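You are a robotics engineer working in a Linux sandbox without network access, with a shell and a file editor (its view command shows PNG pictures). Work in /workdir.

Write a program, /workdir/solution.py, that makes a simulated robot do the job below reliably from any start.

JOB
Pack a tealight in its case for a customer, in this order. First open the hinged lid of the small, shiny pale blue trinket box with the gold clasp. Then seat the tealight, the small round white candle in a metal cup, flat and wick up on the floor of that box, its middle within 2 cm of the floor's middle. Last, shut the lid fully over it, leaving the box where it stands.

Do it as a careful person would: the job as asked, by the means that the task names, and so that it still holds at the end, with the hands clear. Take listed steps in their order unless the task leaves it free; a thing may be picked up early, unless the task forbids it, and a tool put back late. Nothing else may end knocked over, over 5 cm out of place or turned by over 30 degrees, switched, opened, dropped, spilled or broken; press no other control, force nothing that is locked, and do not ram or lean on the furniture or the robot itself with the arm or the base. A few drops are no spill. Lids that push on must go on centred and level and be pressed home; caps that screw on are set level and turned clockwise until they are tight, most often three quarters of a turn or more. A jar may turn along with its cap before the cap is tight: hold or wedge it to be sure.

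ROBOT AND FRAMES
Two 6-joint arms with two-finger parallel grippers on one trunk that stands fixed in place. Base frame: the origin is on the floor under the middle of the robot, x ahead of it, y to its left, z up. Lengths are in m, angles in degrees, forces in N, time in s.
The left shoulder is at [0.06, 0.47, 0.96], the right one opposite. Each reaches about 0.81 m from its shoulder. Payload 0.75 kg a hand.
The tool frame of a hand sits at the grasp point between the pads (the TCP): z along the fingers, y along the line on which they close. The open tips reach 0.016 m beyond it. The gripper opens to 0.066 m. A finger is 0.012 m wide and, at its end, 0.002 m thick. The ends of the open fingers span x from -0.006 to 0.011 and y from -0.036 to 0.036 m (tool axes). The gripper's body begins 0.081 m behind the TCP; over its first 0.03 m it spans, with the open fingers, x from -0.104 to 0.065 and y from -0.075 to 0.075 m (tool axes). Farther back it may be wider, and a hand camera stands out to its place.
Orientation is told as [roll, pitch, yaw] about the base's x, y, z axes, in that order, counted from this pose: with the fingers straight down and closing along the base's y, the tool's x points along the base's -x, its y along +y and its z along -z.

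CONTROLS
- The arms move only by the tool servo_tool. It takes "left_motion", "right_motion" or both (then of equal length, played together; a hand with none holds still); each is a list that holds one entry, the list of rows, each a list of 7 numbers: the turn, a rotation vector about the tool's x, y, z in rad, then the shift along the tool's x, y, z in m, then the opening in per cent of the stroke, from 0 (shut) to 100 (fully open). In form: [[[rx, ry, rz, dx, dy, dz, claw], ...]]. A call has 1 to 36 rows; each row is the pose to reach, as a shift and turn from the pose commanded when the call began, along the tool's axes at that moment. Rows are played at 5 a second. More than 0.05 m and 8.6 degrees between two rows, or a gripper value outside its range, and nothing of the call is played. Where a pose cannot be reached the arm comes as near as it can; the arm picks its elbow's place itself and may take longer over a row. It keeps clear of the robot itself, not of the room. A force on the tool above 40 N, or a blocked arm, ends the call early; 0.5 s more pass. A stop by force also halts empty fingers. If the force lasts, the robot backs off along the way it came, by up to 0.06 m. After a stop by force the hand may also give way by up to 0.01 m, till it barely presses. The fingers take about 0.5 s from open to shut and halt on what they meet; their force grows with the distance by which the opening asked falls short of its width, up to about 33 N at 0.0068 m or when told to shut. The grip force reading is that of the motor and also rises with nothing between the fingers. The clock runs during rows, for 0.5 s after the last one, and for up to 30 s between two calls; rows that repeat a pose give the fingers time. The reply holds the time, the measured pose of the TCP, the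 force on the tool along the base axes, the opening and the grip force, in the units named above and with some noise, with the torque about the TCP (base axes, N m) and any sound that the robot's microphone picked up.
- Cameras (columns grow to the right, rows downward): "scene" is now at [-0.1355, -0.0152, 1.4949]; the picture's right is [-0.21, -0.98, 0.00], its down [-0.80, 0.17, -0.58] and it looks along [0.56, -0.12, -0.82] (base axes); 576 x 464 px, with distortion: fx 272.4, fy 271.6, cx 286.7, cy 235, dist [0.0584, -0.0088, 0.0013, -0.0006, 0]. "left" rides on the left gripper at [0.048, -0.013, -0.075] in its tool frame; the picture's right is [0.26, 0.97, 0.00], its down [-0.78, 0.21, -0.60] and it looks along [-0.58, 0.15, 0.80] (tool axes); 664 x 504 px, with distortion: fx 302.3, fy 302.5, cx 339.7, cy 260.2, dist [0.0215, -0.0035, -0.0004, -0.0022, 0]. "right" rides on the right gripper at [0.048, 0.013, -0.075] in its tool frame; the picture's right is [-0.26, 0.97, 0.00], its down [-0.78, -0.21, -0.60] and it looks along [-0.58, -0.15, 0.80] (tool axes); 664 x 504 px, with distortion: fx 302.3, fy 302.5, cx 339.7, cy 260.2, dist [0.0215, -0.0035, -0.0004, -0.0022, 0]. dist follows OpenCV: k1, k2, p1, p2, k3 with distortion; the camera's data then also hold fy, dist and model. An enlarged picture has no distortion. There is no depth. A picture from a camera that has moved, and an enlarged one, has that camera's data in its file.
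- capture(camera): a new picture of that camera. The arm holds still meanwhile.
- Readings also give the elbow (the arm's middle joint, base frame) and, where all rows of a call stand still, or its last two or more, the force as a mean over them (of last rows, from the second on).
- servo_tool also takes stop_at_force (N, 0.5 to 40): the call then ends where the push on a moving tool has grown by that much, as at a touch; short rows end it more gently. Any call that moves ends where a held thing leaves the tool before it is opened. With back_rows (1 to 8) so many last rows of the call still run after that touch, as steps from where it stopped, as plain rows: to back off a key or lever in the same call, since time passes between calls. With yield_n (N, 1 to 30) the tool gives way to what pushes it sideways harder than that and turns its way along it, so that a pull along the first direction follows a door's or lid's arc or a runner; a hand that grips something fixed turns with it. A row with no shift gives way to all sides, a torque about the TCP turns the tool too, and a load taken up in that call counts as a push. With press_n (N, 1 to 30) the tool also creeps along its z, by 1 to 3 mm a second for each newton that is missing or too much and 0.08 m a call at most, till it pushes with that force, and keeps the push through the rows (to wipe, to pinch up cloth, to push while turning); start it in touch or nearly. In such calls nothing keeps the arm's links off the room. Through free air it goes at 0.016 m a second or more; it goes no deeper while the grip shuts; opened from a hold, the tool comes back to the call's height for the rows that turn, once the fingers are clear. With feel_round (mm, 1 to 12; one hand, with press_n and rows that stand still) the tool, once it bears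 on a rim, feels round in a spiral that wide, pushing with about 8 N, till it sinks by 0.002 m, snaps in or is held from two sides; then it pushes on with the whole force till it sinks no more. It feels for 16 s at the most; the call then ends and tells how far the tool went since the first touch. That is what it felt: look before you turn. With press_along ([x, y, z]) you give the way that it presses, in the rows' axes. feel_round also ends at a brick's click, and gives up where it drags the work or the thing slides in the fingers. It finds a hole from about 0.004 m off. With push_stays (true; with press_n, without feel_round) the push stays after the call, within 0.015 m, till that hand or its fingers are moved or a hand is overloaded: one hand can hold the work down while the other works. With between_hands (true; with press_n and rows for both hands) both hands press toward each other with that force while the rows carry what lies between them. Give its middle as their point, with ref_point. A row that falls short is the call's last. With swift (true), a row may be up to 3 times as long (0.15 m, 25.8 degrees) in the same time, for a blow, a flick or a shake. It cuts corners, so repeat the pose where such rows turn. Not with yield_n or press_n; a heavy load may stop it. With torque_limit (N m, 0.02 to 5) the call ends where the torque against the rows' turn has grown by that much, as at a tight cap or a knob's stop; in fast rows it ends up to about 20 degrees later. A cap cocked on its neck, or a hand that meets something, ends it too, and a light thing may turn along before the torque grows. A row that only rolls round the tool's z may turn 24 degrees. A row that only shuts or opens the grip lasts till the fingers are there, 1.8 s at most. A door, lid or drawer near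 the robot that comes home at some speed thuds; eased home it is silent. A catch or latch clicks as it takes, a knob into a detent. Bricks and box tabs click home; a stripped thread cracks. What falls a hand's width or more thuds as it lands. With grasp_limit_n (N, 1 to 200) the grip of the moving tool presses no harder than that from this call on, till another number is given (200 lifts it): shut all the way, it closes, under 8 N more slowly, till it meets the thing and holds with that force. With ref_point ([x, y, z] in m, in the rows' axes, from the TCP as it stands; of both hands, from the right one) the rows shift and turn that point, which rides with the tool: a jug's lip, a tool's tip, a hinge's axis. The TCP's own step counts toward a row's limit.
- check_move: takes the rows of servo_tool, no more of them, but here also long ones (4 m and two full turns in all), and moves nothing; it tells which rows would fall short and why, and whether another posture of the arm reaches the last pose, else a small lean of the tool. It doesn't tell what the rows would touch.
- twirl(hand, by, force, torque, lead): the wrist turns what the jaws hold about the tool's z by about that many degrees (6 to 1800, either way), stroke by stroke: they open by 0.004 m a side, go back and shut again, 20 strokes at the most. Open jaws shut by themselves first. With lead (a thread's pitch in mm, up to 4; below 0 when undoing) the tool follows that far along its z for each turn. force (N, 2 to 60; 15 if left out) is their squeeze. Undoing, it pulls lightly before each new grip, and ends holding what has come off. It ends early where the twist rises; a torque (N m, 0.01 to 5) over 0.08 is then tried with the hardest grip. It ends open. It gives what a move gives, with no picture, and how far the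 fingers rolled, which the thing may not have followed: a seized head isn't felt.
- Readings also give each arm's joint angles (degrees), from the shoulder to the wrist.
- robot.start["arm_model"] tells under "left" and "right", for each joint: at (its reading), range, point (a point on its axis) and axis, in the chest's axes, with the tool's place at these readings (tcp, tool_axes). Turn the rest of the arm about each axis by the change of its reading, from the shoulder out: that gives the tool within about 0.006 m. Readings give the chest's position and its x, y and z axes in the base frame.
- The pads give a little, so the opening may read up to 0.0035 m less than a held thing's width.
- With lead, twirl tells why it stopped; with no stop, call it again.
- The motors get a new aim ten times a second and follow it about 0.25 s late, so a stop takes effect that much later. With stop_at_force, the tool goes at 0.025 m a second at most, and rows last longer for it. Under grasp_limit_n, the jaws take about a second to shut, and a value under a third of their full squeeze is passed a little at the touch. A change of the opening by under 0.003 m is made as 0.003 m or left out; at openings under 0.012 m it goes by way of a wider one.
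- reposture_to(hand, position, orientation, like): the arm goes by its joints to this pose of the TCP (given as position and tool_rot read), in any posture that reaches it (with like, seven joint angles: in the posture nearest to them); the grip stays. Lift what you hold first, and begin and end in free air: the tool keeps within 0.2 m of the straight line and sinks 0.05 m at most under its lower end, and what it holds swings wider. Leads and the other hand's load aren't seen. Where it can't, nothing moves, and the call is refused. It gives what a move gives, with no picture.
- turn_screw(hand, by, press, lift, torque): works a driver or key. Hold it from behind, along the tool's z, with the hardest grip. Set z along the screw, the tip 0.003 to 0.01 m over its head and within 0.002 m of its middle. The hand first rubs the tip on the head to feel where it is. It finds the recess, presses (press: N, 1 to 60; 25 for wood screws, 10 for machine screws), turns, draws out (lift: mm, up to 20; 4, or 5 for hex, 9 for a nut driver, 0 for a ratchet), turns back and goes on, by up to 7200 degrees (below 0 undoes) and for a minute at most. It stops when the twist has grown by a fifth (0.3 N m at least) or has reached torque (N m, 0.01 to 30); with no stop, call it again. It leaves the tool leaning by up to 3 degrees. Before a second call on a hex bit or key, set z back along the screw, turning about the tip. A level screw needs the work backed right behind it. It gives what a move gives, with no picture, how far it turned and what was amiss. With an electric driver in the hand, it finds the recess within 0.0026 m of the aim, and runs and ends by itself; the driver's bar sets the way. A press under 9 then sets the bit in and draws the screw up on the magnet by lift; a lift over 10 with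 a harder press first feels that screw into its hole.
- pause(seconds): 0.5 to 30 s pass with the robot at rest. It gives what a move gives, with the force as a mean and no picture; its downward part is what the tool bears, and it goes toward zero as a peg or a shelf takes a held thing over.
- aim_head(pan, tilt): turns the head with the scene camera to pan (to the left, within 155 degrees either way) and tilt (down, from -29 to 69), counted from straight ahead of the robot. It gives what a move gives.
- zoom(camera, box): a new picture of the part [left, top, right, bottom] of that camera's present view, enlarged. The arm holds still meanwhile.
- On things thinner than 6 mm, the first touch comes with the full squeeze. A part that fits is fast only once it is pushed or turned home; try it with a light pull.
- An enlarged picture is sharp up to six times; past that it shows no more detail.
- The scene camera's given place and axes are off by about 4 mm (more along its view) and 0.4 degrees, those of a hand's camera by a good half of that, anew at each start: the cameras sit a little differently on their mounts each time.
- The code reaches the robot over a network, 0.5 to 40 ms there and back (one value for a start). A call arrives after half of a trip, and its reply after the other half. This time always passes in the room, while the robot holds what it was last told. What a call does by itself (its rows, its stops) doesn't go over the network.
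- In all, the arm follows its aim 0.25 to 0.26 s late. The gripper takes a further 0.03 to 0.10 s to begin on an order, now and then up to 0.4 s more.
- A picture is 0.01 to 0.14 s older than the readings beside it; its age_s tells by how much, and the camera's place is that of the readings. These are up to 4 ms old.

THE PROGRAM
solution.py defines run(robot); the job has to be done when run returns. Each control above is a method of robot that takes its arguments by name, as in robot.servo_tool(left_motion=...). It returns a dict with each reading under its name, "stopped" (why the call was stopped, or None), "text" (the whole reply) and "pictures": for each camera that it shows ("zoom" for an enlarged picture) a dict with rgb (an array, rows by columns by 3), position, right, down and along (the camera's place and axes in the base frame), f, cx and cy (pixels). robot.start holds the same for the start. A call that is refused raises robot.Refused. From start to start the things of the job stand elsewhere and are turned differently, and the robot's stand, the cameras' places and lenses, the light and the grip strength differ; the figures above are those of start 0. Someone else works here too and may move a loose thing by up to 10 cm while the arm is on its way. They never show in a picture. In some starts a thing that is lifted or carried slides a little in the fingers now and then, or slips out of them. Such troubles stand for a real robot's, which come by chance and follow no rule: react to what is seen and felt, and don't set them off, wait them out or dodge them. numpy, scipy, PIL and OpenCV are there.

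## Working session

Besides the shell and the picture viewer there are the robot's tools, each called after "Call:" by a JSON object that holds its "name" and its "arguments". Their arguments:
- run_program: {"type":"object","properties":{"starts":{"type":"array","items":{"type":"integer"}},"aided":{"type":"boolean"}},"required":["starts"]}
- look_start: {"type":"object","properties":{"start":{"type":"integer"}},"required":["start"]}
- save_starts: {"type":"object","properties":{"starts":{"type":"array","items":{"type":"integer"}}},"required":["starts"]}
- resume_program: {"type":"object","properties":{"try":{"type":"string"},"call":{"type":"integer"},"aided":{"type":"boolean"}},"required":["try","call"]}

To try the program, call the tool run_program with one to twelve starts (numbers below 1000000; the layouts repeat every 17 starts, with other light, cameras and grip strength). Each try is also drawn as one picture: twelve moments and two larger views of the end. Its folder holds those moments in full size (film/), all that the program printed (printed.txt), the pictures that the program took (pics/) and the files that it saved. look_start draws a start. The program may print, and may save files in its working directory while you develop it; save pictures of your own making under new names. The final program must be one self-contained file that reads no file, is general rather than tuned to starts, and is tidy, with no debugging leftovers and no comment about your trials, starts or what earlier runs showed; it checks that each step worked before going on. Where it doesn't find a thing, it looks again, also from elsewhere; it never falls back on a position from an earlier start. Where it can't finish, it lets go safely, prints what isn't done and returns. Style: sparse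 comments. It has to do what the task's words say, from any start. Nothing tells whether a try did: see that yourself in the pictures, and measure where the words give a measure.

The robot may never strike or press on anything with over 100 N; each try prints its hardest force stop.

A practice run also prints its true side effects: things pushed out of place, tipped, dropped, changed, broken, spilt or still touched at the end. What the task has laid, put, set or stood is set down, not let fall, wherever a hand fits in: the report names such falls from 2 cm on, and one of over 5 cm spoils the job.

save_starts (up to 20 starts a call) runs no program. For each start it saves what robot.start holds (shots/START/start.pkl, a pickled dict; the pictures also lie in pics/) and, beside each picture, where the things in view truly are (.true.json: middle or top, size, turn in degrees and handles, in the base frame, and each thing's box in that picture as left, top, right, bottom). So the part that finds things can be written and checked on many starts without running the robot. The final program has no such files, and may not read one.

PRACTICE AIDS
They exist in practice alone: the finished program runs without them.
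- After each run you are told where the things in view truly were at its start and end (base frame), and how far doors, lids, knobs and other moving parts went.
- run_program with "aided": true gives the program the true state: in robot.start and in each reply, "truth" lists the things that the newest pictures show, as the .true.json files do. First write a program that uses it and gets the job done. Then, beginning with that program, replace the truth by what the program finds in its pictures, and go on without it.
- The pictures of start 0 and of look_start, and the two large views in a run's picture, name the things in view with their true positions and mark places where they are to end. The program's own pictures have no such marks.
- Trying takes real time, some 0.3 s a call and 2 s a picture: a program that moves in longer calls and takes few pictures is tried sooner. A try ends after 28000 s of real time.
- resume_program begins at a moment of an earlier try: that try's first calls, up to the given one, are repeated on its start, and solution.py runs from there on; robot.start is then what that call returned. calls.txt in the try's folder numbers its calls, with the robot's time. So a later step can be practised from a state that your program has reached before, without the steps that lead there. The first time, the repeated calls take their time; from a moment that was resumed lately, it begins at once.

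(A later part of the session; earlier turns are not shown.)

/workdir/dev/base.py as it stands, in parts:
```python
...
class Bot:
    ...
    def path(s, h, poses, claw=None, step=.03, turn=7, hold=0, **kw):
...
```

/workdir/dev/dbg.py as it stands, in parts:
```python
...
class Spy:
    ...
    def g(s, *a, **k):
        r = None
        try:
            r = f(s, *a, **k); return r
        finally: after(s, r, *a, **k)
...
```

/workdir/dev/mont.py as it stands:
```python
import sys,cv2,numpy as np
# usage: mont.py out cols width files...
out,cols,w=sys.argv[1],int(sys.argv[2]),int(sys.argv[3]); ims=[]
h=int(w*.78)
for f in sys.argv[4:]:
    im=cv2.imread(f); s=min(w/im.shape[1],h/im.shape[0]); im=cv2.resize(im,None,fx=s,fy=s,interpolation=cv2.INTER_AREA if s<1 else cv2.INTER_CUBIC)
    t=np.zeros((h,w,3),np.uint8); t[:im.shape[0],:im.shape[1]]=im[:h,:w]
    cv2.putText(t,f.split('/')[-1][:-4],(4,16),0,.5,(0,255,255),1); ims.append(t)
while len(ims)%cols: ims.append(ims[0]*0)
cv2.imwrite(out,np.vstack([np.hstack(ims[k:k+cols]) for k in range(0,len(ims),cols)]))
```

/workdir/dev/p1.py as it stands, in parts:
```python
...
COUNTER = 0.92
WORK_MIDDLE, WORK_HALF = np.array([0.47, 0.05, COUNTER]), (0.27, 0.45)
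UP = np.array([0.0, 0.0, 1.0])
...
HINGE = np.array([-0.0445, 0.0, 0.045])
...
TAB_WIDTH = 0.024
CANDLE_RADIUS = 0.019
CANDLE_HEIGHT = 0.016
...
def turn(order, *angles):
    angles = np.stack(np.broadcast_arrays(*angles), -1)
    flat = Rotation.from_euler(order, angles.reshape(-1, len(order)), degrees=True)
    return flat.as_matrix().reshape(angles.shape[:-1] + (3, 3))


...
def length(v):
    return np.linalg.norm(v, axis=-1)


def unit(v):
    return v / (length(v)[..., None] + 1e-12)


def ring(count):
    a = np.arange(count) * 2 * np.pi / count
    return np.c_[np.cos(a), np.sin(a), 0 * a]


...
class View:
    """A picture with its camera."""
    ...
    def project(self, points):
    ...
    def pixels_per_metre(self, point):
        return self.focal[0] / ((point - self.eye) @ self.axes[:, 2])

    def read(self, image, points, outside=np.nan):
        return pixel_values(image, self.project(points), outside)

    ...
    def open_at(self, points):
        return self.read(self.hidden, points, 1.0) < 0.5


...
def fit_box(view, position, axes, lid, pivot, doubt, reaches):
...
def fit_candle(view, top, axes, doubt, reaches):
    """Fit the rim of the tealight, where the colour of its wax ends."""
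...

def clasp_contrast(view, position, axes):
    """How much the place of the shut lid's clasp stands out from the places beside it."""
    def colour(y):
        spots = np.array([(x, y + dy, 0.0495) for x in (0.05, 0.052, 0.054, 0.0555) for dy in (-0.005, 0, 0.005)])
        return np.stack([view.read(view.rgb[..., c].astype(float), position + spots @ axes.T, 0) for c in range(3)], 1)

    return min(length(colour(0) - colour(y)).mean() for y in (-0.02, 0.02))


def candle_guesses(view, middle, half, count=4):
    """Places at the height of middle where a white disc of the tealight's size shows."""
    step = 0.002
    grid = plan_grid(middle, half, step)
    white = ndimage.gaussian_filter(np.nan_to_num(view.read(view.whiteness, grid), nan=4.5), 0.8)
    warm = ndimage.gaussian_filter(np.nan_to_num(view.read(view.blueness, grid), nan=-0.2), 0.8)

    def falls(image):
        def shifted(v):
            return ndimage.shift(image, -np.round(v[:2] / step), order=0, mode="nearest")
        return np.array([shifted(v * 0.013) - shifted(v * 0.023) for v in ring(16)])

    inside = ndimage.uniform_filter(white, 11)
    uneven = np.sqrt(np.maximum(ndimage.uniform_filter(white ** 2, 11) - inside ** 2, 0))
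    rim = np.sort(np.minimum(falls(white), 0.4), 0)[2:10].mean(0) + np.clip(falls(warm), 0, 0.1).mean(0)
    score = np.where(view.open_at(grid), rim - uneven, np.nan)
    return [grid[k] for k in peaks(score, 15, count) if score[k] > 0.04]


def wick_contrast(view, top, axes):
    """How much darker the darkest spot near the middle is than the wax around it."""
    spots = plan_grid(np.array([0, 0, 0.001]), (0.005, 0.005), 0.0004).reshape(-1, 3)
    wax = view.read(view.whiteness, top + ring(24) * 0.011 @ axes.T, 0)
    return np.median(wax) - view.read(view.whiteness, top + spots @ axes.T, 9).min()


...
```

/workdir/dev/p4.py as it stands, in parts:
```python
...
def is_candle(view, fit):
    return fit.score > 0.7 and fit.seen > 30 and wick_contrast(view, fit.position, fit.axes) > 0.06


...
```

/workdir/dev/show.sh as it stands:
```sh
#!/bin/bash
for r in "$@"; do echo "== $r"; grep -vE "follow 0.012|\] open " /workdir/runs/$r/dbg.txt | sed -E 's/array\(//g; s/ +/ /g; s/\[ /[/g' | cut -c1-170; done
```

Call:
{"name": "run_program", "arguments": {"starts": [1,4,8,9,10,13,14,16], "aided": true}}

```text
start 1: the program ran to its end; ended at 140 s after 68 calls; force stops 0; side effects: none; picture: runs/016_start1/film.png
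truly, at the start (base frame, m): blue trinket box lid middle [0.457, -0.035, 0.971], turned to -0.0 degrees (shut 0.0, open 105.0); tealight middle [0.584, 0.269, 0.928], turned -102.0 degrees; blue trinket box middle [0.457, -0.035, 0.942], turned -107.0 degrees
truly, at the end (base frame, m): blue trinket box lid middle [0.459, -0.03, 0.971], turned to -0.0 degrees (shut 0.0, open 105.0)
truly, parts that move: blue trinket box lid turns from 0 (shut) to 105 (open) degrees: -0 at the start, -0 to 105 on the way, -0 at the end; purple gift box lid turns from 0 (shut) to 115 (open) degrees: 0.1 at the start, 0.1 to 0.1 on the way, 0.1 at the end; spray bottle trigger turns from 0 (shut) to 20 (open) degrees: -0 at the start, -0 to -0 on the way, -0 at the end
The tealight is packed and the lid is shut.

start 4: the program ran to its end; ended at 407 s after 192 calls; force stops 0; side effects: none; picture: runs/016_start4/film.png
truly, at the start (base frame, m): blue trinket box lid middle [0.429, 0.05, 0.971], turned to -0.0 degrees (shut 0.0, open 105.0); tealight middle [0.347, 0.192, 0.928], turned -44.0 degrees; purple gift box lid middle [0.561, 0.17, 1.036], turned to 0.1 degrees (shut 0.0, open 115.0); blue trinket box middle [0.429, 0.05, 0.942], turned 172.0 degrees; gift box middle [0.567, 0.17, 0.977], turned -90.0 degrees; sponge middle [0.57, -0.3, 0.936]; orange-handled panda mug middle [0.579, 0.345, 0.96], turned -90.0 degrees; water jug middle [0.65, -0.56, 1.005], turned 110.0 degrees; spray bottle trigger middle [0.693, -0.33, 1.145], turned to -0.0 degrees (shut 0.0, open 20.0)
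truly, at the end (base frame, m): blue trinket box lid middle [0.429, 0.05, 0.971], turned to -0.0 degrees (shut 0.0, open 105.0); tealight middle [0.347, 0.192, 0.928], turned -44.0 degrees; orange-handled panda mug middle [0.579, 0.345, 0.96], turned -90.0 degrees; sponge middle [0.57, -0.3, 0.936]; artificial tulip middle [0.586, 0.766, 0.935], turned -90.0 degrees; water jug middle [0.65, -0.56, 1.005], turned 110.0 degrees; purple gift box lid middle [0.561, 0.17, 1.036], turned to 0.1 degrees (shut 0.0, open 115.0); spray bottle trigger middle [0.693, -0.33, 1.145], turned to -0.0 degrees (shut 0.0, open 20.0); gift box middle [0.567, 0.17, 0.977], turned -90.0 degrees
truly, parts that move: blue trinket box lid turns from 0 (shut) to 105 (open) degrees: -0 at the start, -0 to -0 on the way, -0 at the end; purple gift box lid turns from 0 (shut) to 115 (open) degrees: 0.1 at the start, 0.1 to 0.1 on the way, 0.1 at the end; spray bottle trigger turns from 0 (shut) to 20 (open) degrees: -0 at the start, -0 to -0 on the way, -0 at the end
Setback: the right hand did not get a good hold.
Setback: the right hand did not get a good hold.
Setback: the right hand did not get a good hold.
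Setback: the right hand did not get a good hold.
Setback: the right hand did not get a good hold.
Setback: the right hand did not get a good hold.
Setback: the right hand did not get a good hold.
Setback: the right hand did not get a good hold.
Setback: the right hand did not get a good hold.
Setback: the right hand did not get a good hold.
Setback: the right hand did not get a good hold.
Setback: the right hand did not get a good hold.
Not done: open the lid, seat the tealight, shut the lid.

start 8: the program ran to its end; ended at 142 s after 65 calls; force stops 0; side effects: none; picture: runs/016_start8/film.png
truly, at the start (base frame, m): blue trinket box lid middle [0.355, 0.08, 0.971], turned to -0.0 degrees (shut 0.0, open 105.0); tealight middle [0.376, 0.221, 0.928], turned 21.0 degrees; trinket blue top [0.355, 0.08, 0.925], turned 137.0 degrees; blue trinket box middle [0.355, 0.08, 0.942], turned 137.0 degrees; purple gift box lid middle [0.649, 0.272, 1.036], turned to 0.1 degrees (shut 0.0, open 115.0); gift box middle [0.655, 0.272, 0.977], turned -90.0 degrees; water jug middle [0.7, -0.51, 1.005], turned 110.0 degrees; sponge middle [0.62, -0.25, 0.936]
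truly, at the end (base frame, m): blue trinket box lid middle [0.355, 0.079, 0.971], turned to -0.0 degrees (shut 0.0, open 105.0); purple gift box lid middle [0.649, 0.272, 1.036], turned to 0.1 degrees (shut 0.0, open 115.0); orange-handled panda mug middle [0.667, 0.447, 0.96], turned -90.0 degrees; water jug middle [0.7, -0.51, 1.005], turned 110.0 degrees
truly, parts that move: blue trinket box lid turns from 0 (shut) to 105 (open) degrees: -0 at the start, -0 to 99.2 on the way, -0 at the end; purple gift box lid turns from 0 (shut) to 115 (open) degrees: 0.1 at the start, 0.1 to 0.1 on the way, 0.1 at the end
The tealight is packed and the lid is shut.

start 9: the program ran to its end; ended at 139 s after 67 calls; force stops 0; side effects: none; picture: runs/016_start9/film.png
truly, at the start (base frame, m): blue trinket box lid middle [0.423, -0.012, 0.971], turned to -0.0 degrees (shut 0.0, open 105.0); tealight middle [0.488, 0.242, 0.928], turned -158.0 degrees; blue trinket box middle [0.423, -0.012, 0.942], turned -127.0 degrees; purple gift box lid middle [0.632, 0.17, 1.036], turned to 0.1 degrees (shut 0.0, open 115.0); gift box middle [0.638, 0.17, 0.977], turned -90.0 degrees
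truly, at the end (base frame, m): blue trinket box lid middle [0.423, -0.011, 0.971], turned to -0.0 degrees (shut 0.0, open 105.0); orange-handled panda mug middle [0.65, 0.345, 0.96], turned -90.0 degrees
truly, parts that move: blue trinket box lid turns from 0 (shut) to 105 (open) degrees: -0 at the start, -0 to 105 on the way, -0 at the end; purple gift box lid turns from 0 (shut) to 115 (open) degrees: 0.1 at the start, 0.1 to 0.1 on the way, 0.1 at the end; spray bottle trigger turns from 0 (shut) to 20 (open) degrees: -0 at the start, -0 to -0 on the way, -0 at the end
The tealight is packed and the lid is shut.

start 10: the program ran to its end; ended at 163 s after 76 calls; force stops 0; side effects: none; picture: runs/016_start10/film.png
truly, at the start (base frame, m): blue trinket box lid middle [0.394, -0.048, 0.971], turned to -0.0 degrees (shut 0.0, open 105.0); tealight middle [0.398, 0.162, 0.928], turned -74.0 degrees; blue trinket box middle [0.394, -0.048, 0.942], turned -171.0 degrees; purple gift box lid middle [0.583, 0.12, 1.036], turned to 0.1 degrees (shut 0.0, open 115.0); gift box middle [0.589, 0.12, 0.977], turned -90.0 degrees; orange-handled panda mug middle [0.601, 0.295, 0.96], turned -90.0 degrees
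truly, at the end (base frame, m): blue trinket box lid middle [0.395, -0.045, 0.971], turned to -0.0 degrees (shut 0.0, open 105.0); orange-handled panda mug middle [0.601, 0.295, 0.96], turned -90.0 degrees; sponge middle [0.62, -0.35, 0.936]; artificial tulip middle [0.636, 0.716, 0.935], turned -90.0 degrees
truly, parts that move: blue trinket box lid turns from 0 (shut) to 105 (open) degrees: -0 at the start, -0 to 105 on the way, -0 at the end; purple gift box lid turns from 0 (shut) to 115 (open) degrees: 0.1 at the start, 0.1 to 0.1 on the way, 0.1 at the end; spray bottle trigger turns from 0 (shut) to 20 (open) degrees: -0 at the start, -0 to -0 on the way, -0 at the end
Setback: the tealight is not where it was.
The tealight is packed and the lid is shut.

start 13: the program ran to its end; ended at 194 s after 102 calls; force stops 0; side effects: none; picture: runs/016_start13/film.png
truly, at the start (base frame, m): blue trinket box lid middle [0.427, -0.022, 0.971], turned to -0.0 degrees (shut 0.0, open 105.0); tealight middle [0.375, 0.124, 0.928], turned -125.0 degrees; blue trinket box middle [0.427, -0.021, 0.942], turned 12.0 degrees; purple gift box lid middle [0.649, 0.19, 1.036], turned to 0.1 degrees (shut 0.0, open 115.0)
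truly, at the end (base frame, m): blue trinket box lid middle [0.429, -0.024, 0.971], turned to -0.0 degrees (shut 0.0, open 105.0); tealight middle [0.427, -0.02, 0.933], turned 24.0 degrees; sponge middle [0.62, -0.3, 0.936]; orange-handled panda mug middle [0.667, 0.365, 0.96], turned -90.0 degrees; artificial tulip middle [0.636, 0.766, 0.935], turned -90.0 degrees
truly, parts that move: blue trinket box lid turns from 0 (shut) to 105 (open) degrees: -0 at the start, -0 to 105 on the way, -0 at the end; purple gift box lid turns from 0 (shut) to 115 (open) degrees: 0.1 at the start, 0.1 to 0.1 on the way, 0.1 at the end; spray bottle trigger turns from 0 (shut) to 20 (open) degrees: -0 at the start, -0 to -0 on the way, -0 at the end
The tealight is packed and the lid is shut.

start 14: the program ran to its end; ended at 180 s after 82 calls; force stops 0; side effects: none; picture: runs/016_start14/film.png
truly, at the start (base frame, m): blue trinket box lid middle [0.428, -0.012, 0.971], turned to -0.0 degrees (shut 0.0, open 105.0); tealight middle [0.471, 0.17, 0.928], turned 116.0 degrees; blue trinket box middle [0.428, -0.012, 0.942], turned -101.0 degrees; purple gift box lid middle [0.639, 0.12, 1.036], turned to 0.1 degrees (shut 0.0, open 115.0); gift box middle [0.645, 0.12, 0.977], turned -90.0 degrees
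truly, at the end (base frame, m): blue trinket box lid middle [0.427, -0.012, 0.971], turned to -0.0 degrees (shut 0.0, open 105.0); sponge middle [0.67, -0.35, 0.936]
truly, parts that move: blue trinket box lid turns from 0 (shut) to 105 (open) degrees: -0 at the start, -0 to 101.9 on the way, -0 at the end; purple gift box lid turns from 0 (shut) to 115 (open) degrees: 0.1 at the start, 0.1 to 0.1 on the way, 0.1 at the end
Setback: stopped in row 18 (left hand): the held thing left the tool; the commanded pose is now the measured one.
The tealight is packed and the lid is shut.

start 16: the program ran to its end; ended at 296 s after 316 calls; force stops 0; side effects: none; picture: runs/016_start16/film.png
truly, at the start (base frame, m): blue trinket box lid middle [0.436, -0.067, 0.971], turned to -0.0 degrees (shut 0.0, open 105.0); tealight middle [0.3, 0.126, 0.928], turned -21.0 degrees; blue trinket box middle [0.436, -0.067, 0.942], turned -116.0 degrees; purple gift box lid middle [0.59, 0.27, 1.036], turned to 0.1 degrees (shut 0.0, open 115.0); sponge middle [0.62, -0.2, 0.936]; gift box middle [0.596, 0.27, 0.977], turned -90.0 degrees; spray bottle trigger middle [0.743, -0.23, 1.145], turned to -0.0 degrees (shut 0.0, open 20.0)
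truly, at the end (base frame, m): blue trinket box lid middle [0.436, -0.067, 0.971], turned to -0.0 degrees (shut 0.0, open 105.0); tealight middle [0.3, 0.126, 0.928], turned -21.0 degrees; purple gift box lid middle [0.59, 0.27, 1.036], turned to 0.1 degrees (shut 0.0, open 115.0); orange-handled panda mug middle [0.608, 0.445, 0.96], turned -90.0 degrees; gift box middle [0.596, 0.27, 0.977], turned -90.0 degrees; water jug middle [0.7, -0.46, 1.005], turned 110.0 degrees
truly, parts that move: blue trinket box lid turns from 0 (shut) to 105 (open) degrees: -0 at the start, -0 to -0 on the way, -0 at the end; purple gift box lid turns from 0 (shut) to 115 (open) degrees: 0.1 at the start, 0.1 to 0.1 on the way, 0.1 at the end; spray bottle trigger turns from 0 (shut) to 20 (open) degrees: -0 at the start, -0 to -0 on the way, -0 at the end
Setback: no tealight that stands wick up is to be seen.
Setback: no tealight that stands wick up is to be seen.
Setback: no tealight that stands wick up is to be seen.
Setback: no tealight that stands wick up is to be seen.
Setback: no tealight that stands wick up is to be seen.
Setback: no tealight that stands wick up is to be seen.
Setback: no tealight that stands wick up is to be seen.
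Setback: no tealight that stands wick up is to be seen.
Setback: no tealight that stands wick up is to be seen.
Setback: no tealight that stands wick up is to be seen.
Setback: no tealight that stands wick up is to be seen.
Setback: no tealight that stands wick up is to be seen.
Not done: open the lid, seat the tealight, shut the lid.
```

```bash
cd /workdir/dev; bash show.sh 016_start4 | head -16; bash show.sh 016_start16 | head -16; cd ../runs; ls 016_start16/o0[0-3]*.jpg; python3 ../dev/mont.py /tmp/m.jpg 3 520 016_start4/o00[67]*.jpg $(ls 016_start4/o0*box.jpg | head -1) $(ls 016_start16/o0*cand.jpg | head -2) $(ls 016_start16/o0*above.jpg | head -1)
```

```text
== 016_start4
[3.6 c6] box_near 0.70/207 lid -0.5 ([436.7, 41.4, 920. ]), 81.0)
[3.6 c7] box_near 0.70/199 lid 0.5 ([435.8, 41.3, 920. ]), -99.1)
[3.6 c9] candle_in True 0.98/60 wick 0.77 [354.6 183.1 920. ]
[18.2 c13] sight_box 1 0.80/110 lid 0.0 13.6 r shift [-0.6 -3.9 0. ] dq [-1.5 -0.3 0.3 1.7 0.4 1. ]
[24.8 c16] sight_box 0 0.68/73 lid 0.0 0.8 r shift [-0.1 -3.2 0.2] dq [-1.5 -0.3 0.2 1.7 0.6 1.1]
[24.8 c16] PLAN right 3 [37.6 52.1 67.1 -0. -0.4 180. ] stretch 0.572
[31.5 c19] SETBACK the right hand did not get a good hold
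[31.5 c19] grip right 0.0 0.1
[39.9 c24] box_near 0.72/200 lid 0.7 ([435.7, 41.1, 920. ]), -99.1)
[39.9 c26] candle_in True 0.98/60 wick 0.79 [354.7 183.1 920. ]
[52.2 c29] sight_box 1 0.77/104 lid 0.0 2.3 r shift [-2.5 -3.5 -0.8] dq [-1.5 -0.3 0.4 1.8 -0. 1.3]
[57.9 c31] sight_box 0 0.73/72 lid 0.0 1.2 r shift [-1.8 -3.7 -0.5] dq [-1.5 -0.3 0.3 1.8 0.1 1.5]
[57.9 c31] PLAN right 3 [36.2 51.6 68.1 -0.2 -0.4 180. ] stretch 0.571
[65.6 c35] SETBACK the right hand did not get a good hold
[65.6 c35] grip right 0.0 0.1
== 016_start16
[4.8 c6] box_near 0.90/183 lid 0.5 ([446.4, -53.6, 920. ]), 153.5)
[4.8 c7] box_near 0.88/183 lid 0.4 ([446.5, -53.6, 920. ]), 153.5)
[4.8 c11] candle_in False 0.21/60 wick 0.01 False
[7.6 c17] candle_in False 0.23/60 wick 0.01 False
[9.4 c23] candle_in False 0.20/60 wick 0.05 False
[15.9 c25] above False 0.17/60 wick 0.03 False
[21.4 c27] above False 0.40/33 wick 0.02 False
[21.4 c27] SETBACK no tealight that stands wick up is to be seen
[28.6 c31] box_near 0.87/184 lid 0.8 ([439. , -54.5, 920. ]), 153.4)
[30.2 c37] candle_in False 0.21/60 wick 0.01 False
[31.9 c43] candle_in False 0.20/60 wick 0.01 False
[33.7 c49] candle_in False 0.18/60 wick 0.05 False
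[40.4 c51] above False 0.18/45 wick 0.07 False
[45.8 c53] above False 0.43/33 wick 0.06 False
[45.8 c53] SETBACK no tealight that stands wick up is to be seen
016_start16/o006_scene.jpg
016_start16/o007_scene.jpg
016_start16/o011_cand.jpg
016_start16/o017_cand.jpg
016_start16/o023_cand.jpg
016_start16/o025_above.jpg
016_start16/o027_above.jpg
016_start16/o031_scene.jpg
016_start16/o037_cand.jpg
```

View /tmp/m.jpg

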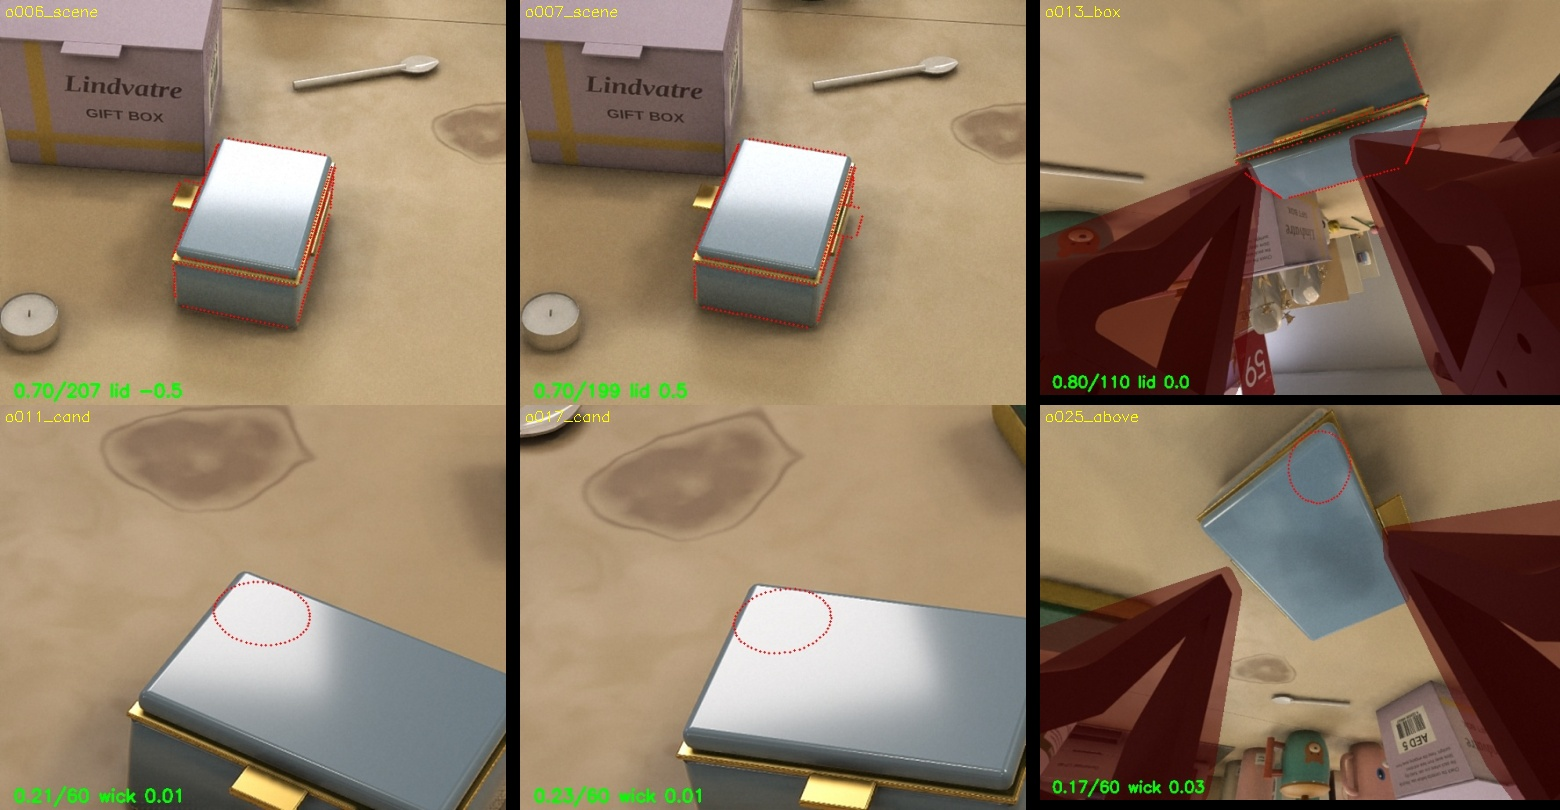

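```bash
cd /workdir/runs; ls 016_start16/pics | head -14; python3 - <<'E'
import pickle
exec(open('/workdir/dev/p1.py').read())
st,LOG=pickle.load(open('/workdir/runs/016_start16/log.pkl','rb'))
_,S=pickle.load(open('/workdir/runs/016_start16/dbg.pkl','rb'))
ov=View(LOG[7][2]['pictures']['zoom'])
print(candle_guesses(ov,WORK_MIDDLE+UP*CANDLE_HEIGHT,WORK_HALF,8))
ims=[ov.rgb[...,::-1]]
for i in (8,9):
    v=View(LOG[i][2]['pictures']['zoom']); g=candle_guesses(ov,WORK_MIDDLE+UP*CANDLE_HEIGHT,WORK_HALF,3)[i-8]
    f=fit_candle(v,g,np.eye(3),[0.01,0.01,0,0,0,0],(14,9,6,4)); print(f.score,f.seen,wick_contrast(v,f.position,f.axes),f.position)
    im=v.rgb[...,::-1].copy()
    for u in v.project(f.position+ring(60)*CANDLE_RADIUS): cv2.circle(im,tuple(int(round(x)) for x in u),1,(0,0,255),-1)
    ims.append(im)
for k,im in enumerate(ims): cv2.imwrite(f'/tmp/x{k}.jpg',im)
E
python3 ../dev/mont.py /tmp/m.jpg 3 520 /tmp/x[012].jpg
```

```text
000_left.json
000_left.png
000_right.json
000_right.png
000_scene.json
000_scene.png
004_scene.json
004_scene.png
005_zoom.json
005_zoom.png
006_zoom.json
006_zoom.png
007_zoom.json
007_zoom.png
[array([0.304, 0.144, 0.936]), array([0.672, 0.42 , 0.936]), array([ 0.534, -0.028,  0.936]), array([ 0.442, -0.088,  0.936]), array([ 0.236, -0.182,  0.936]), array([0.718, 0.278, 0.936]), array([ 0.29 , -0.294,  0.936]), array([0.72 , 0.438, 0.936])]
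0.5906628189516849 60 0.78647614 [0.30733802 0.14284024 0.936     ]
0.16687915266537276 60 0.040183544 [0.67334279 0.42261661 0.936     ]
```

View /tmp/m.jpg

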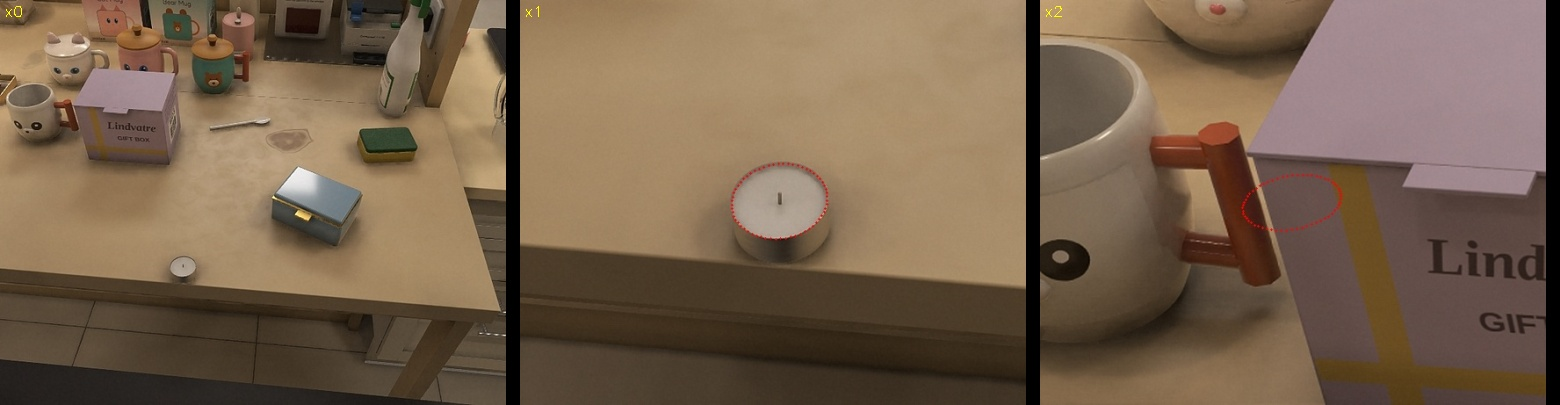

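```bash
cd /workdir/dev; cat > /tmp/bench.py <<'E'
import pickle,glob,os,json
exec(open('/workdir/dev/p1.py').read())
np.set_printoptions(suppress=True,precision=2,linewidth=200)
def tb(tr):
    for t in tr:
        if t['name']=='blue trinket box lid':
            x=unit(np.cross(UP,np.array(t['axis']))); A=np.c_[x,np.cross(UP,x),UP]
            p=np.array(t['pivot'])-A@HINGE; p[2]=COUNTER
            return p,A,t['now']
def tc(tr):
    for t in tr:
        if t['name']=='tealight': return np.array(t['centre'])
def zooms(first=8):
    for run in sorted(glob.glob('/workdir/runs/0*')):
        if not os.path.exists(run+'/log.pkl') or int(os.path.basename(run)[:3])<first: continue
        try: st,LOG=pickle.load(open(run+'/log.pkl','rb'))
        except Exception as e: continue
        for i,(n,k,o) in enumerate(LOG):
            if n=='zoom' and 'truth' in o: yield os.path.basename(run),i+1,k,o
E
cat > /tmp/b1.py <<'E'
exec(open('/tmp/bench.py').read())
def clasp2(view, position, axes):
    def step(points, normal):
        line = position + (points + np.arange(-0.003, 0.0031, 0.001)[:, None, None] * normal) @ axes.T
        colours = view.colours(line)
        return length(colours[2:] - colours[:-2]).mean(1).max()
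    along = np.linspace(0, 1, 6)[:, None]
    sides = [step(np.array([0.05, y, 0.05]) + along * [0.005, 0, 0], [0, 1, 0]) for y in (-0.012, 0.012)]
    end = step(np.array([0.0573, -0.009, 0.05]) + along * [0, 0.018, 0], [1, 0, 0])
    return np.prod(sides + [end]) ** (1 / 3)
seen={}; rows=[]
for run,c,k,o in zooms(7):
    t=tb(o['truth'])
    if t is None or t[2]>3: continue
    v=View(o['pictures']['zoom']); w=v.size[0]/v.pixels_per_metre(t[0])
    if not .3<w<.4 or not v.open_at(t[0][None])[0]: continue
    key=run.split('_')[1]; seen[key]=seen.get(key,0)+1
    if seen[key]>3: continue
    r=[]
    for A in (t[1],t[1]@turn('Z',180)):
        f=fit_box(v,t[0],A,0,t[0],[0.02,0.02,0.004,0,0,10,3],(40,24,16,10,6,4,3))
        B=f.axes if A is t[1] else f.axes@turn('Z',180)
        r.append([f.score]+[g(v,f.position,X) for g in (clasp_contrast,clasp2) for X in (B,B@turn('Z',180))])
    r=np.array(r); rows.append((min(r[:,3]/r[:,4]),run,c,r))
rows.sort(key=lambda x:x[0]); print(len(rows),len(seen))
for x in rows[:8]: print(round(x[0],2),x[1],x[2],x[3].round(2).tolist())
print('old worst',sorted(round(min(x[3][:,1]/x[3][:,2]),2) for x in rows)[:8])
E
cat > /tmp/b2.py <<'E'
exec(open('/tmp/bench.py').read())
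pos=[];neg=[];seen={}
for run,c,k,o in zooms(7):
    v=View(o['pictures']['zoom']); ray=v.axes@np.r_[(v.size/2-v.middle)/v.focal,1]; g=v.eye+ray*(COUNTER+CANDLE_HEIGHT-v.eye[2])/ray[2]
    w=v.size[0]/v.pixels_per_metre(g)
    if w>.25: continue
    t=tc(o['truth']); good=t is not None and length((t-g)[:2])<.035
    key=run.split('_')[1],good; seen[key]=seen.get(key,0)+1
    if seen[key]>(3 if good else 8): continue
    r=[]
    for R,reach in ((.019,(14,9,6,4)),(.0186,(14,9,6,4)),(.0186,(14,9,6))):
        CANDLE_RADIUS=R; f=fit_candle(v,g,np.eye(3),[0.01,0.01,0,0,0,0],reach); r.append(f.score)
    (pos if good else neg).append(r+[wick_contrast(v,f.position,f.axes)])
pos,neg=np.array(pos),np.array(neg); print(len(pos),len(neg)); print(np.sort(pos,0)[:6].T); print(np.sort(neg,0)[-4:].T)
E
python3 /tmp/b1.py & python3 /tmp/b2.py; wait
```

```text
44 21
[[0.49 0.59 0.64 0.66 0.66 0.8 ]
 [0.46 0.48 0.48 0.51 0.51 0.52]
 [0.52 0.54 0.61 0.65 0.69 0.7 ]
 [0.58 0.63 0.65 0.68 0.71 0.73]]
[[0.32 0.32 0.32 0.37]
 [0.3  0.34 0.34 0.36]
 [0.36 0.4  0.42 0.45]
 [0.13 0.17 0.19 0.32]]
51 17
3.6 013_start2 7 [[0.85, 131.44, 7.55, 0.27, 0.08], [0.87, 157.79, 8.61, 0.84, 0.08]]
3.73 013_start2 6 [[0.83, 126.82, 11.46, 0.23, 0.06], [0.86, 152.63, 11.65, 0.77, 0.08]]
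5.61 013_start2 93 [[0.89, 161.61, 38.69, 0.3, 0.05], [0.9, 161.58, 39.72, 0.88, 0.05]]
7.14 016_start8 6 [[0.88, 95.36, 10.05, 0.49, 0.07], [0.87, 121.27, 8.26, 0.62, 0.04]]
7.86 016_start8 65 [[0.88, 99.97, 9.57, 0.51, 0.06], [0.88, 127.1, 7.29, 0.63, 0.05]]
8.18 016_start13 102 [[0.78, 102.47, 21.2, 0.51, 0.06], [0.77, 110.01, 19.17, 0.69, 0.06]]
8.6 013_start4 7 [[0.75, 44.95, 37.09, 0.42, 0.05], [0.74, 52.12, 35.45, 0.47, 0.05]]
8.89 016_start8 7 [[0.87, 98.81, 6.42, 0.5, 0.06], [0.88, 127.36, 6.72, 0.63, 0.04]]
old worst [np.float64(1.07), np.float64(1.16), np.float64(1.21), np.float64(1.98), np.float64(2.04), np.float64(2.11), np.float64(3.43), np.float64(4.07)]
```

```bash
cd /workdir/dev; cat >> /tmp/b2.py <<'E'
E
python3 - <<'E'
s=open('/tmp/b2.py').read()
s=s.replace("pos=[];neg=[];seen={}","pos=[];neg=[];seen={};IM=[]")
s=s.replace("((.019,(14,9,6,4)),(.0186,(14,9,6,4)),(.0186,(14,9,6)))","((.0195,(14,9,6,4)),(.019,(14,9,6)),(.019,(14,9,6,4)))")
s=s.replace("    (pos if good","    u=np.round(v.project(f.position)).astype(int); im=np.pad(v.rgb[...,::-1],((100,100),(100,100),(0,0)))[u[1]:u[1]+200,u[0]:u[0]+200].copy()\n    for q in v.project(f.position+ring(20)*.019)-u+100: cv2.circle(im,tuple(int(round(x)) for x in q),1,(0,0,255),-1)\n    cv2.putText(im,f'{run[8:]} {f.score:.2f}',(2,14),0,.5,(0,255,0),1); IM.append((good,f.score,wick_contrast(v,f.position,f.axes),im))\n    (pos if good")
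s+='''
a=[x[3] for x in sorted([x for x in IM if x[0]],key=lambda x:x[1])[:6]]; b=[x[3] for x in sorted([x for x in IM if not x[0]],key=lambda x:-x[2])[:6]]
cv2.imwrite('/tmp/m.jpg',np.vstack([np.hstack(a),np.hstack(b)]))
'''
open('/tmp/b2.py','w').write(s)
E
python3 /tmp/b2.py
```

```text
44 21
[[0.66 0.66 0.67 0.67 0.69 0.69]
 [0.57 0.73 0.75 0.79 0.79 0.83]
 [0.49 0.59 0.64 0.66 0.66 0.8 ]
 [0.59 0.63 0.65 0.69 0.7  0.72]]
[[0.31 0.31 0.33 0.36]
 [0.36 0.39 0.42 0.45]
 [0.32 0.32 0.32 0.37]
 [0.15 0.15 0.17 0.29]]
```

View /tmp/m.jpg

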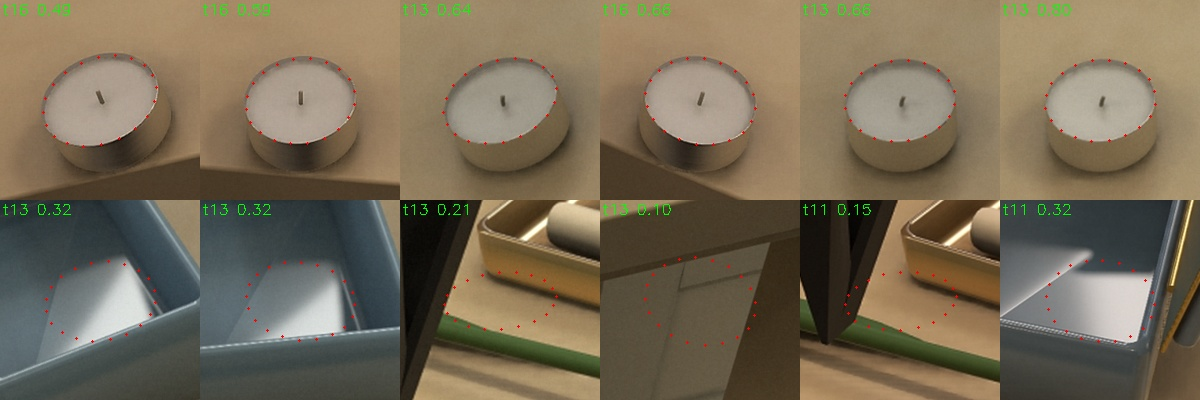

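```bash
cd /workdir/dev; python3 - <<'E'
s=open('p1.py').read()
old=s[s.index("def clasp_contrast("):s.index("def candle_guesses(")]
new='''def clasp_contrast(view, position, axes):
    """How clearly the three free edges of the shut lid's clasp show."""
    def step(first, last, normal):
        across = np.linspace(-0.003, 0.003, 7)[:, None, None] * normal
        colours = view.colours(position + (np.linspace(first, last, 6) + across) @ axes.T)
        return length(colours[2:] - colours[:-2]).mean(1).max()

    left, right = (step((0.05, y, 0.05), (0.055, y, 0.05), (0, 1, 0)) for y in (TAB_WIDTH / 2, -TAB_WIDTH / 2))
    return left * right * step((0.0573, -0.009, 0.05), (0.0573, 0.009, 0.05), (1, 0, 0))


'''
open('p1.py','w').write(s.replace(old,new))
s=open('p4.py').read()
s=s.replace('''    return fit.score > 0.7 and fit.seen > 30 and wick_contrast(view, fit.position, fit.axes) > 0.06''','''    wick = min(wick_contrast(view, fit.position, fit.axes), 0.4)
    return fit.seen > 30 and wick > 0.1 and fit.score + wick > 0.85''')
open('p4.py','w').write(s)
E
cd ../runs; for s in 1 8 9 10 13 14; do echo == $s; grep -E "PLAN.*(180|  0)\. +\]|!!|box_near|sight_box" 016_start$s/dbg.txt | grep -B2 -A2 -E "PLAN.*(180|  0)\. +\]" | grep -vE "sight_box 1|^--" | sed -E 's/array\(//g; s/ +/ /g; s/\[ /[/g' | cut -c1-150; done
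```

```text
== 1
[23.2 c14] sight_box 0 0.72/75 lid 0.0 0.8 r shift [-2.4 -0.1 -0.4] dq [1.3 0.1 0.2 -3.8 0.4 2. ]
[23.2 c14] PLAN right 4 [37.3 53.8 70.8 0.1 1.4 180. ] stretch 0.574
[43.6 c22] box_near 0.78/187 lid 100.8 ([460.7, -36.2, 920. ]), 161.9)
[57.4 c28] PLAN left 0 [14.1 23.8 -4.3 -0. 0. 0. ] stretch 0.539
[77.8 c38] sight_box 0 0.92/66 lid 105.0 1.7 l shift [-0.3 -0.6 -2. ] dq [-0.9 0. 0.4 3.2 0. 2.5]
[114.4 c56] sight_box 0 0.74/32 lid 105.0 1.7 l shift [4.1 -0.3 -2.2] dq [-0.9 0.3 -0.6 3.2 1.1 2.7]
[114.4 c56] PLAN left 4 [39. 55.9 72.9 -0.2 -0.6 180. ] stretch 0.573
[140.4 c68] box_near 0.94/198 lid 0.8 ([456.5, -32.1, 920. ]), 162.4)
== 8
[21.3 c14] sight_box 0 0.77/73 lid 0.0 0.4 l shift [-1.3 2.5 -0.2] dq [0.9 -0.3 -0.1 -1.6 -1. 1.8]
[21.3 c14] PLAN left 1 [31.5 32.6 33.7 0.1 0.4 180. ] stretch 0.572
[45.4 c25] box_near 0.62/185 lid 99.0 ([351.1, 76.9, 920. ]), 47.5)
[65.0 c33] PLAN left 0 [-154.2 -9. -0.1 0.1 0. 0. ] stretch 0.45
[88.4 c42] sight_box 0 0.73/89 lid 105.0 5.8 l shift [-7.5 -2.9 -0.5] dq [0.8 0.3 -0.9 -0.2 -0.6 1.8]
[116.3 c55] sight_box 0 0.72/71 lid 105.0 2.2 l shift [-14.9 -9.8 2.6] dq [0.8 0.2 -1.2 0.8 -0.4 1.9]
[116.3 c55] PLAN left 1 [29.9 32.2 34. -0.2 0.3 180. ] stretch 0.571
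[141.6 c65] box_near 0.88/183 lid -1.1 ([358. , 80.7, 920. ]), 46.9)
== 9
[22.9 c14] sight_box 0 0.87/71 lid 0.0 0.6 l shift [-3.9 4.7 -0.2] dq [-0.5 -0.7 0.4 0.6 -0.2 -0. ]
[22.9 c14] PLAN left 2 [32.1 42.8 54.1 0.4 -0.2 180. ] stretch 0.571
[44.7 c23] box_near 0.72/210 lid 103.1 ([423.7, -8.2, 920. ]), 143.0)
[60.1 c30] PLAN left 0 [-72.1 21.7 0. 0. 0. 0. ] stretch 0.482
[81.1 c41] sight_box 0 0.86/58 lid 105.0 0.9 l shift [-5.8 7. -1.6] dq [-0.4 -0.4 0.3 1.1 -1.3 0.2]
[112.1 c55] sight_box 0 0.83/36 lid 105.0 1.7 l shift [-1.8 7.9 0.2] dq [-0.6 -0.3 0.1 0.9 -1.1 0.2]
[112.1 c55] PLAN left 2 [34.1 45.4 55.3 0.1 -0.1 180. ] stretch 0.571
[129.5 c62] !! servo_tool None ['heard: thud']
[138.8 c67] box_near 0.93/183 lid 0.7 ([420. , -6.7, 920. ]), 143.9)
== 10
[25.4 c15] sight_box 0 0.77/74 lid 0.0 0.8 l shift [-1.2 0.3 -0.1] dq [0.2 -0.2 -0. -0.1 -0.5 -1.3]
[25.4 c15] PLAN left 3 [38. 48.5 59.5 0. 0.2 180. ] stretch 0.572
[47.8 c24] box_near 0.71/207 lid 104.4 ([400.3, -48.8, 920. ]), 99.3)
[66.4 c33] box_near 0.78/207 lid 104.4 ([400.4, -48.9, 920. ]), 99.4)
[81.7 c39] PLAN left 0 [-7.4 21.7 0.1 0.1 0. 0. ] stretch 0.526
[100.9 c48] sight_box 0 0.93/60 lid 105.0 1.4 l shift [1.4 0.1 -2.9] dq [0.2 -0.4 0.3 -0.5 -1.1 -0.7]
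[136.0 c64] sight_box 0 0.85/35 lid 105.0 3.1 l shift [3.7 1.2 -3.6] dq [-0.1 -0.5 0.3 -0.6 -1.2 -0.9]
[136.0 c64] PLAN left 3 [36. 48.1 60.7 0.2 0.3 180. ] stretch 0.571
[153.7 c71] !! servo_tool None ['heard: thud']
[162.6 c76] box_near 0.82/177 lid 1.1 ([398.8, -44.9, 920. ]), 100.2)
== 13
[21.6 c14] sight_box 0 0.75/72 lid 0.0 1.6 r shift [8.6 2.8 0.8] dq [-1.2 0.3 -0.5 0.2 4.3 3.3]
[21.6 c14] PLAN right 2 [38.1 48.1 56.4 0.1 -0.4 180. ] stretch 0.571
[43.4 c23] box_near 0.66/207 lid 104.1 ([430.1, -23.4, 920. ]), -76.3)
[73.8 c45] PLAN left 0 [-101.2 25.4 0.1 -3. 0. 0. ] stretch 0.462
[119.3 c67] PLAN right 0 [23.1 22. 0.1 0.1 0. 0. ] stretch 0.449
[139.2 c76] sight_box 0 0.92/60 lid 105.0 1.3 r shift [7.3 -0.1 4.1] dq [-1.2 0.7 -0.5 0.9 4. 3. ]
[169.3 c92] sight_box 0 0.90/35 lid 105.0 3.6 r shift [9.2 -3.7 3.6] dq [-0.8 0.6 -0.3 1.1 3.9 3.5]
[169.3 c92] PLAN right 2 [33. 44.6 56.6 -0.3 -0.7 180. ] stretch 0.571
[185.2 c97] !! servo_tool None ['heard: thud']
[193.6 c102] box_near 0.78/185 lid -0.9 ([435. , -25.3, 920. ]), -75.7)
== 14
[24.3 c14] sight_box 0 0.75/74 lid 0.0 0.4 l shift [-0.5 2.8 -0.4] dq [0.2 -0.1 0.2 -0.9 -1.2 -1.4]
[24.3 c14] PLAN left 3 [36.8 50.4 64.3 -0. -0.6 180. ] stretch 0.572
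[36.3 c19] !! servo_tool stopped in row 18 (left hand): the held thing left the tool; the commanded pose is now the measured one ['heard: thud']
[45.2 c24] box_near 0.83/196 lid 0.6 ([430.7, -14.2, 920. ]), 169.8)
[62.2 c30] sight_box 0 0.75/77 lid 0.0 1.0 l shift [-1.1 4.1 0. ] dq [0.2 -0.2 0.2 -1.2 -1.4 -1.2]
[62.2 c30] PLAN left 3 [39.9 53.5 66.3 -0.2 -0.6 180. ] stretch 0.571
[85.1 c40] box_near 0.66/187 lid 98.1 ([437.6, -16.6, 920. ]), 169.6)
[101.0 c47] PLAN left 0 [-78. 21. -0. -0.1 0. 0. ] stretch 0.509
[119.8 c56] sight_box 0 0.88/62 lid 105.0 2.0 l shift [1.4 2.5 0.6] dq [0.1 -0.1 0.4 -0.8 -1.5 -1.6]
[152.5 c70] sight_box 0 0.85/35 lid 105.0 0.4 l shift [4.1 -0.5 3.2] dq [0.5 -0.2 0.5 -1.8 -1.2 -1.2]
[152.5 c70] PLAN left 3 [30.7 47.9 65.4 -0. -0.6 180. ] stretch 0.57
[179.8 c82] box_near 0.84/197 lid 0.5 ([429.3, -13.6, 920. ]), 169.8)
```

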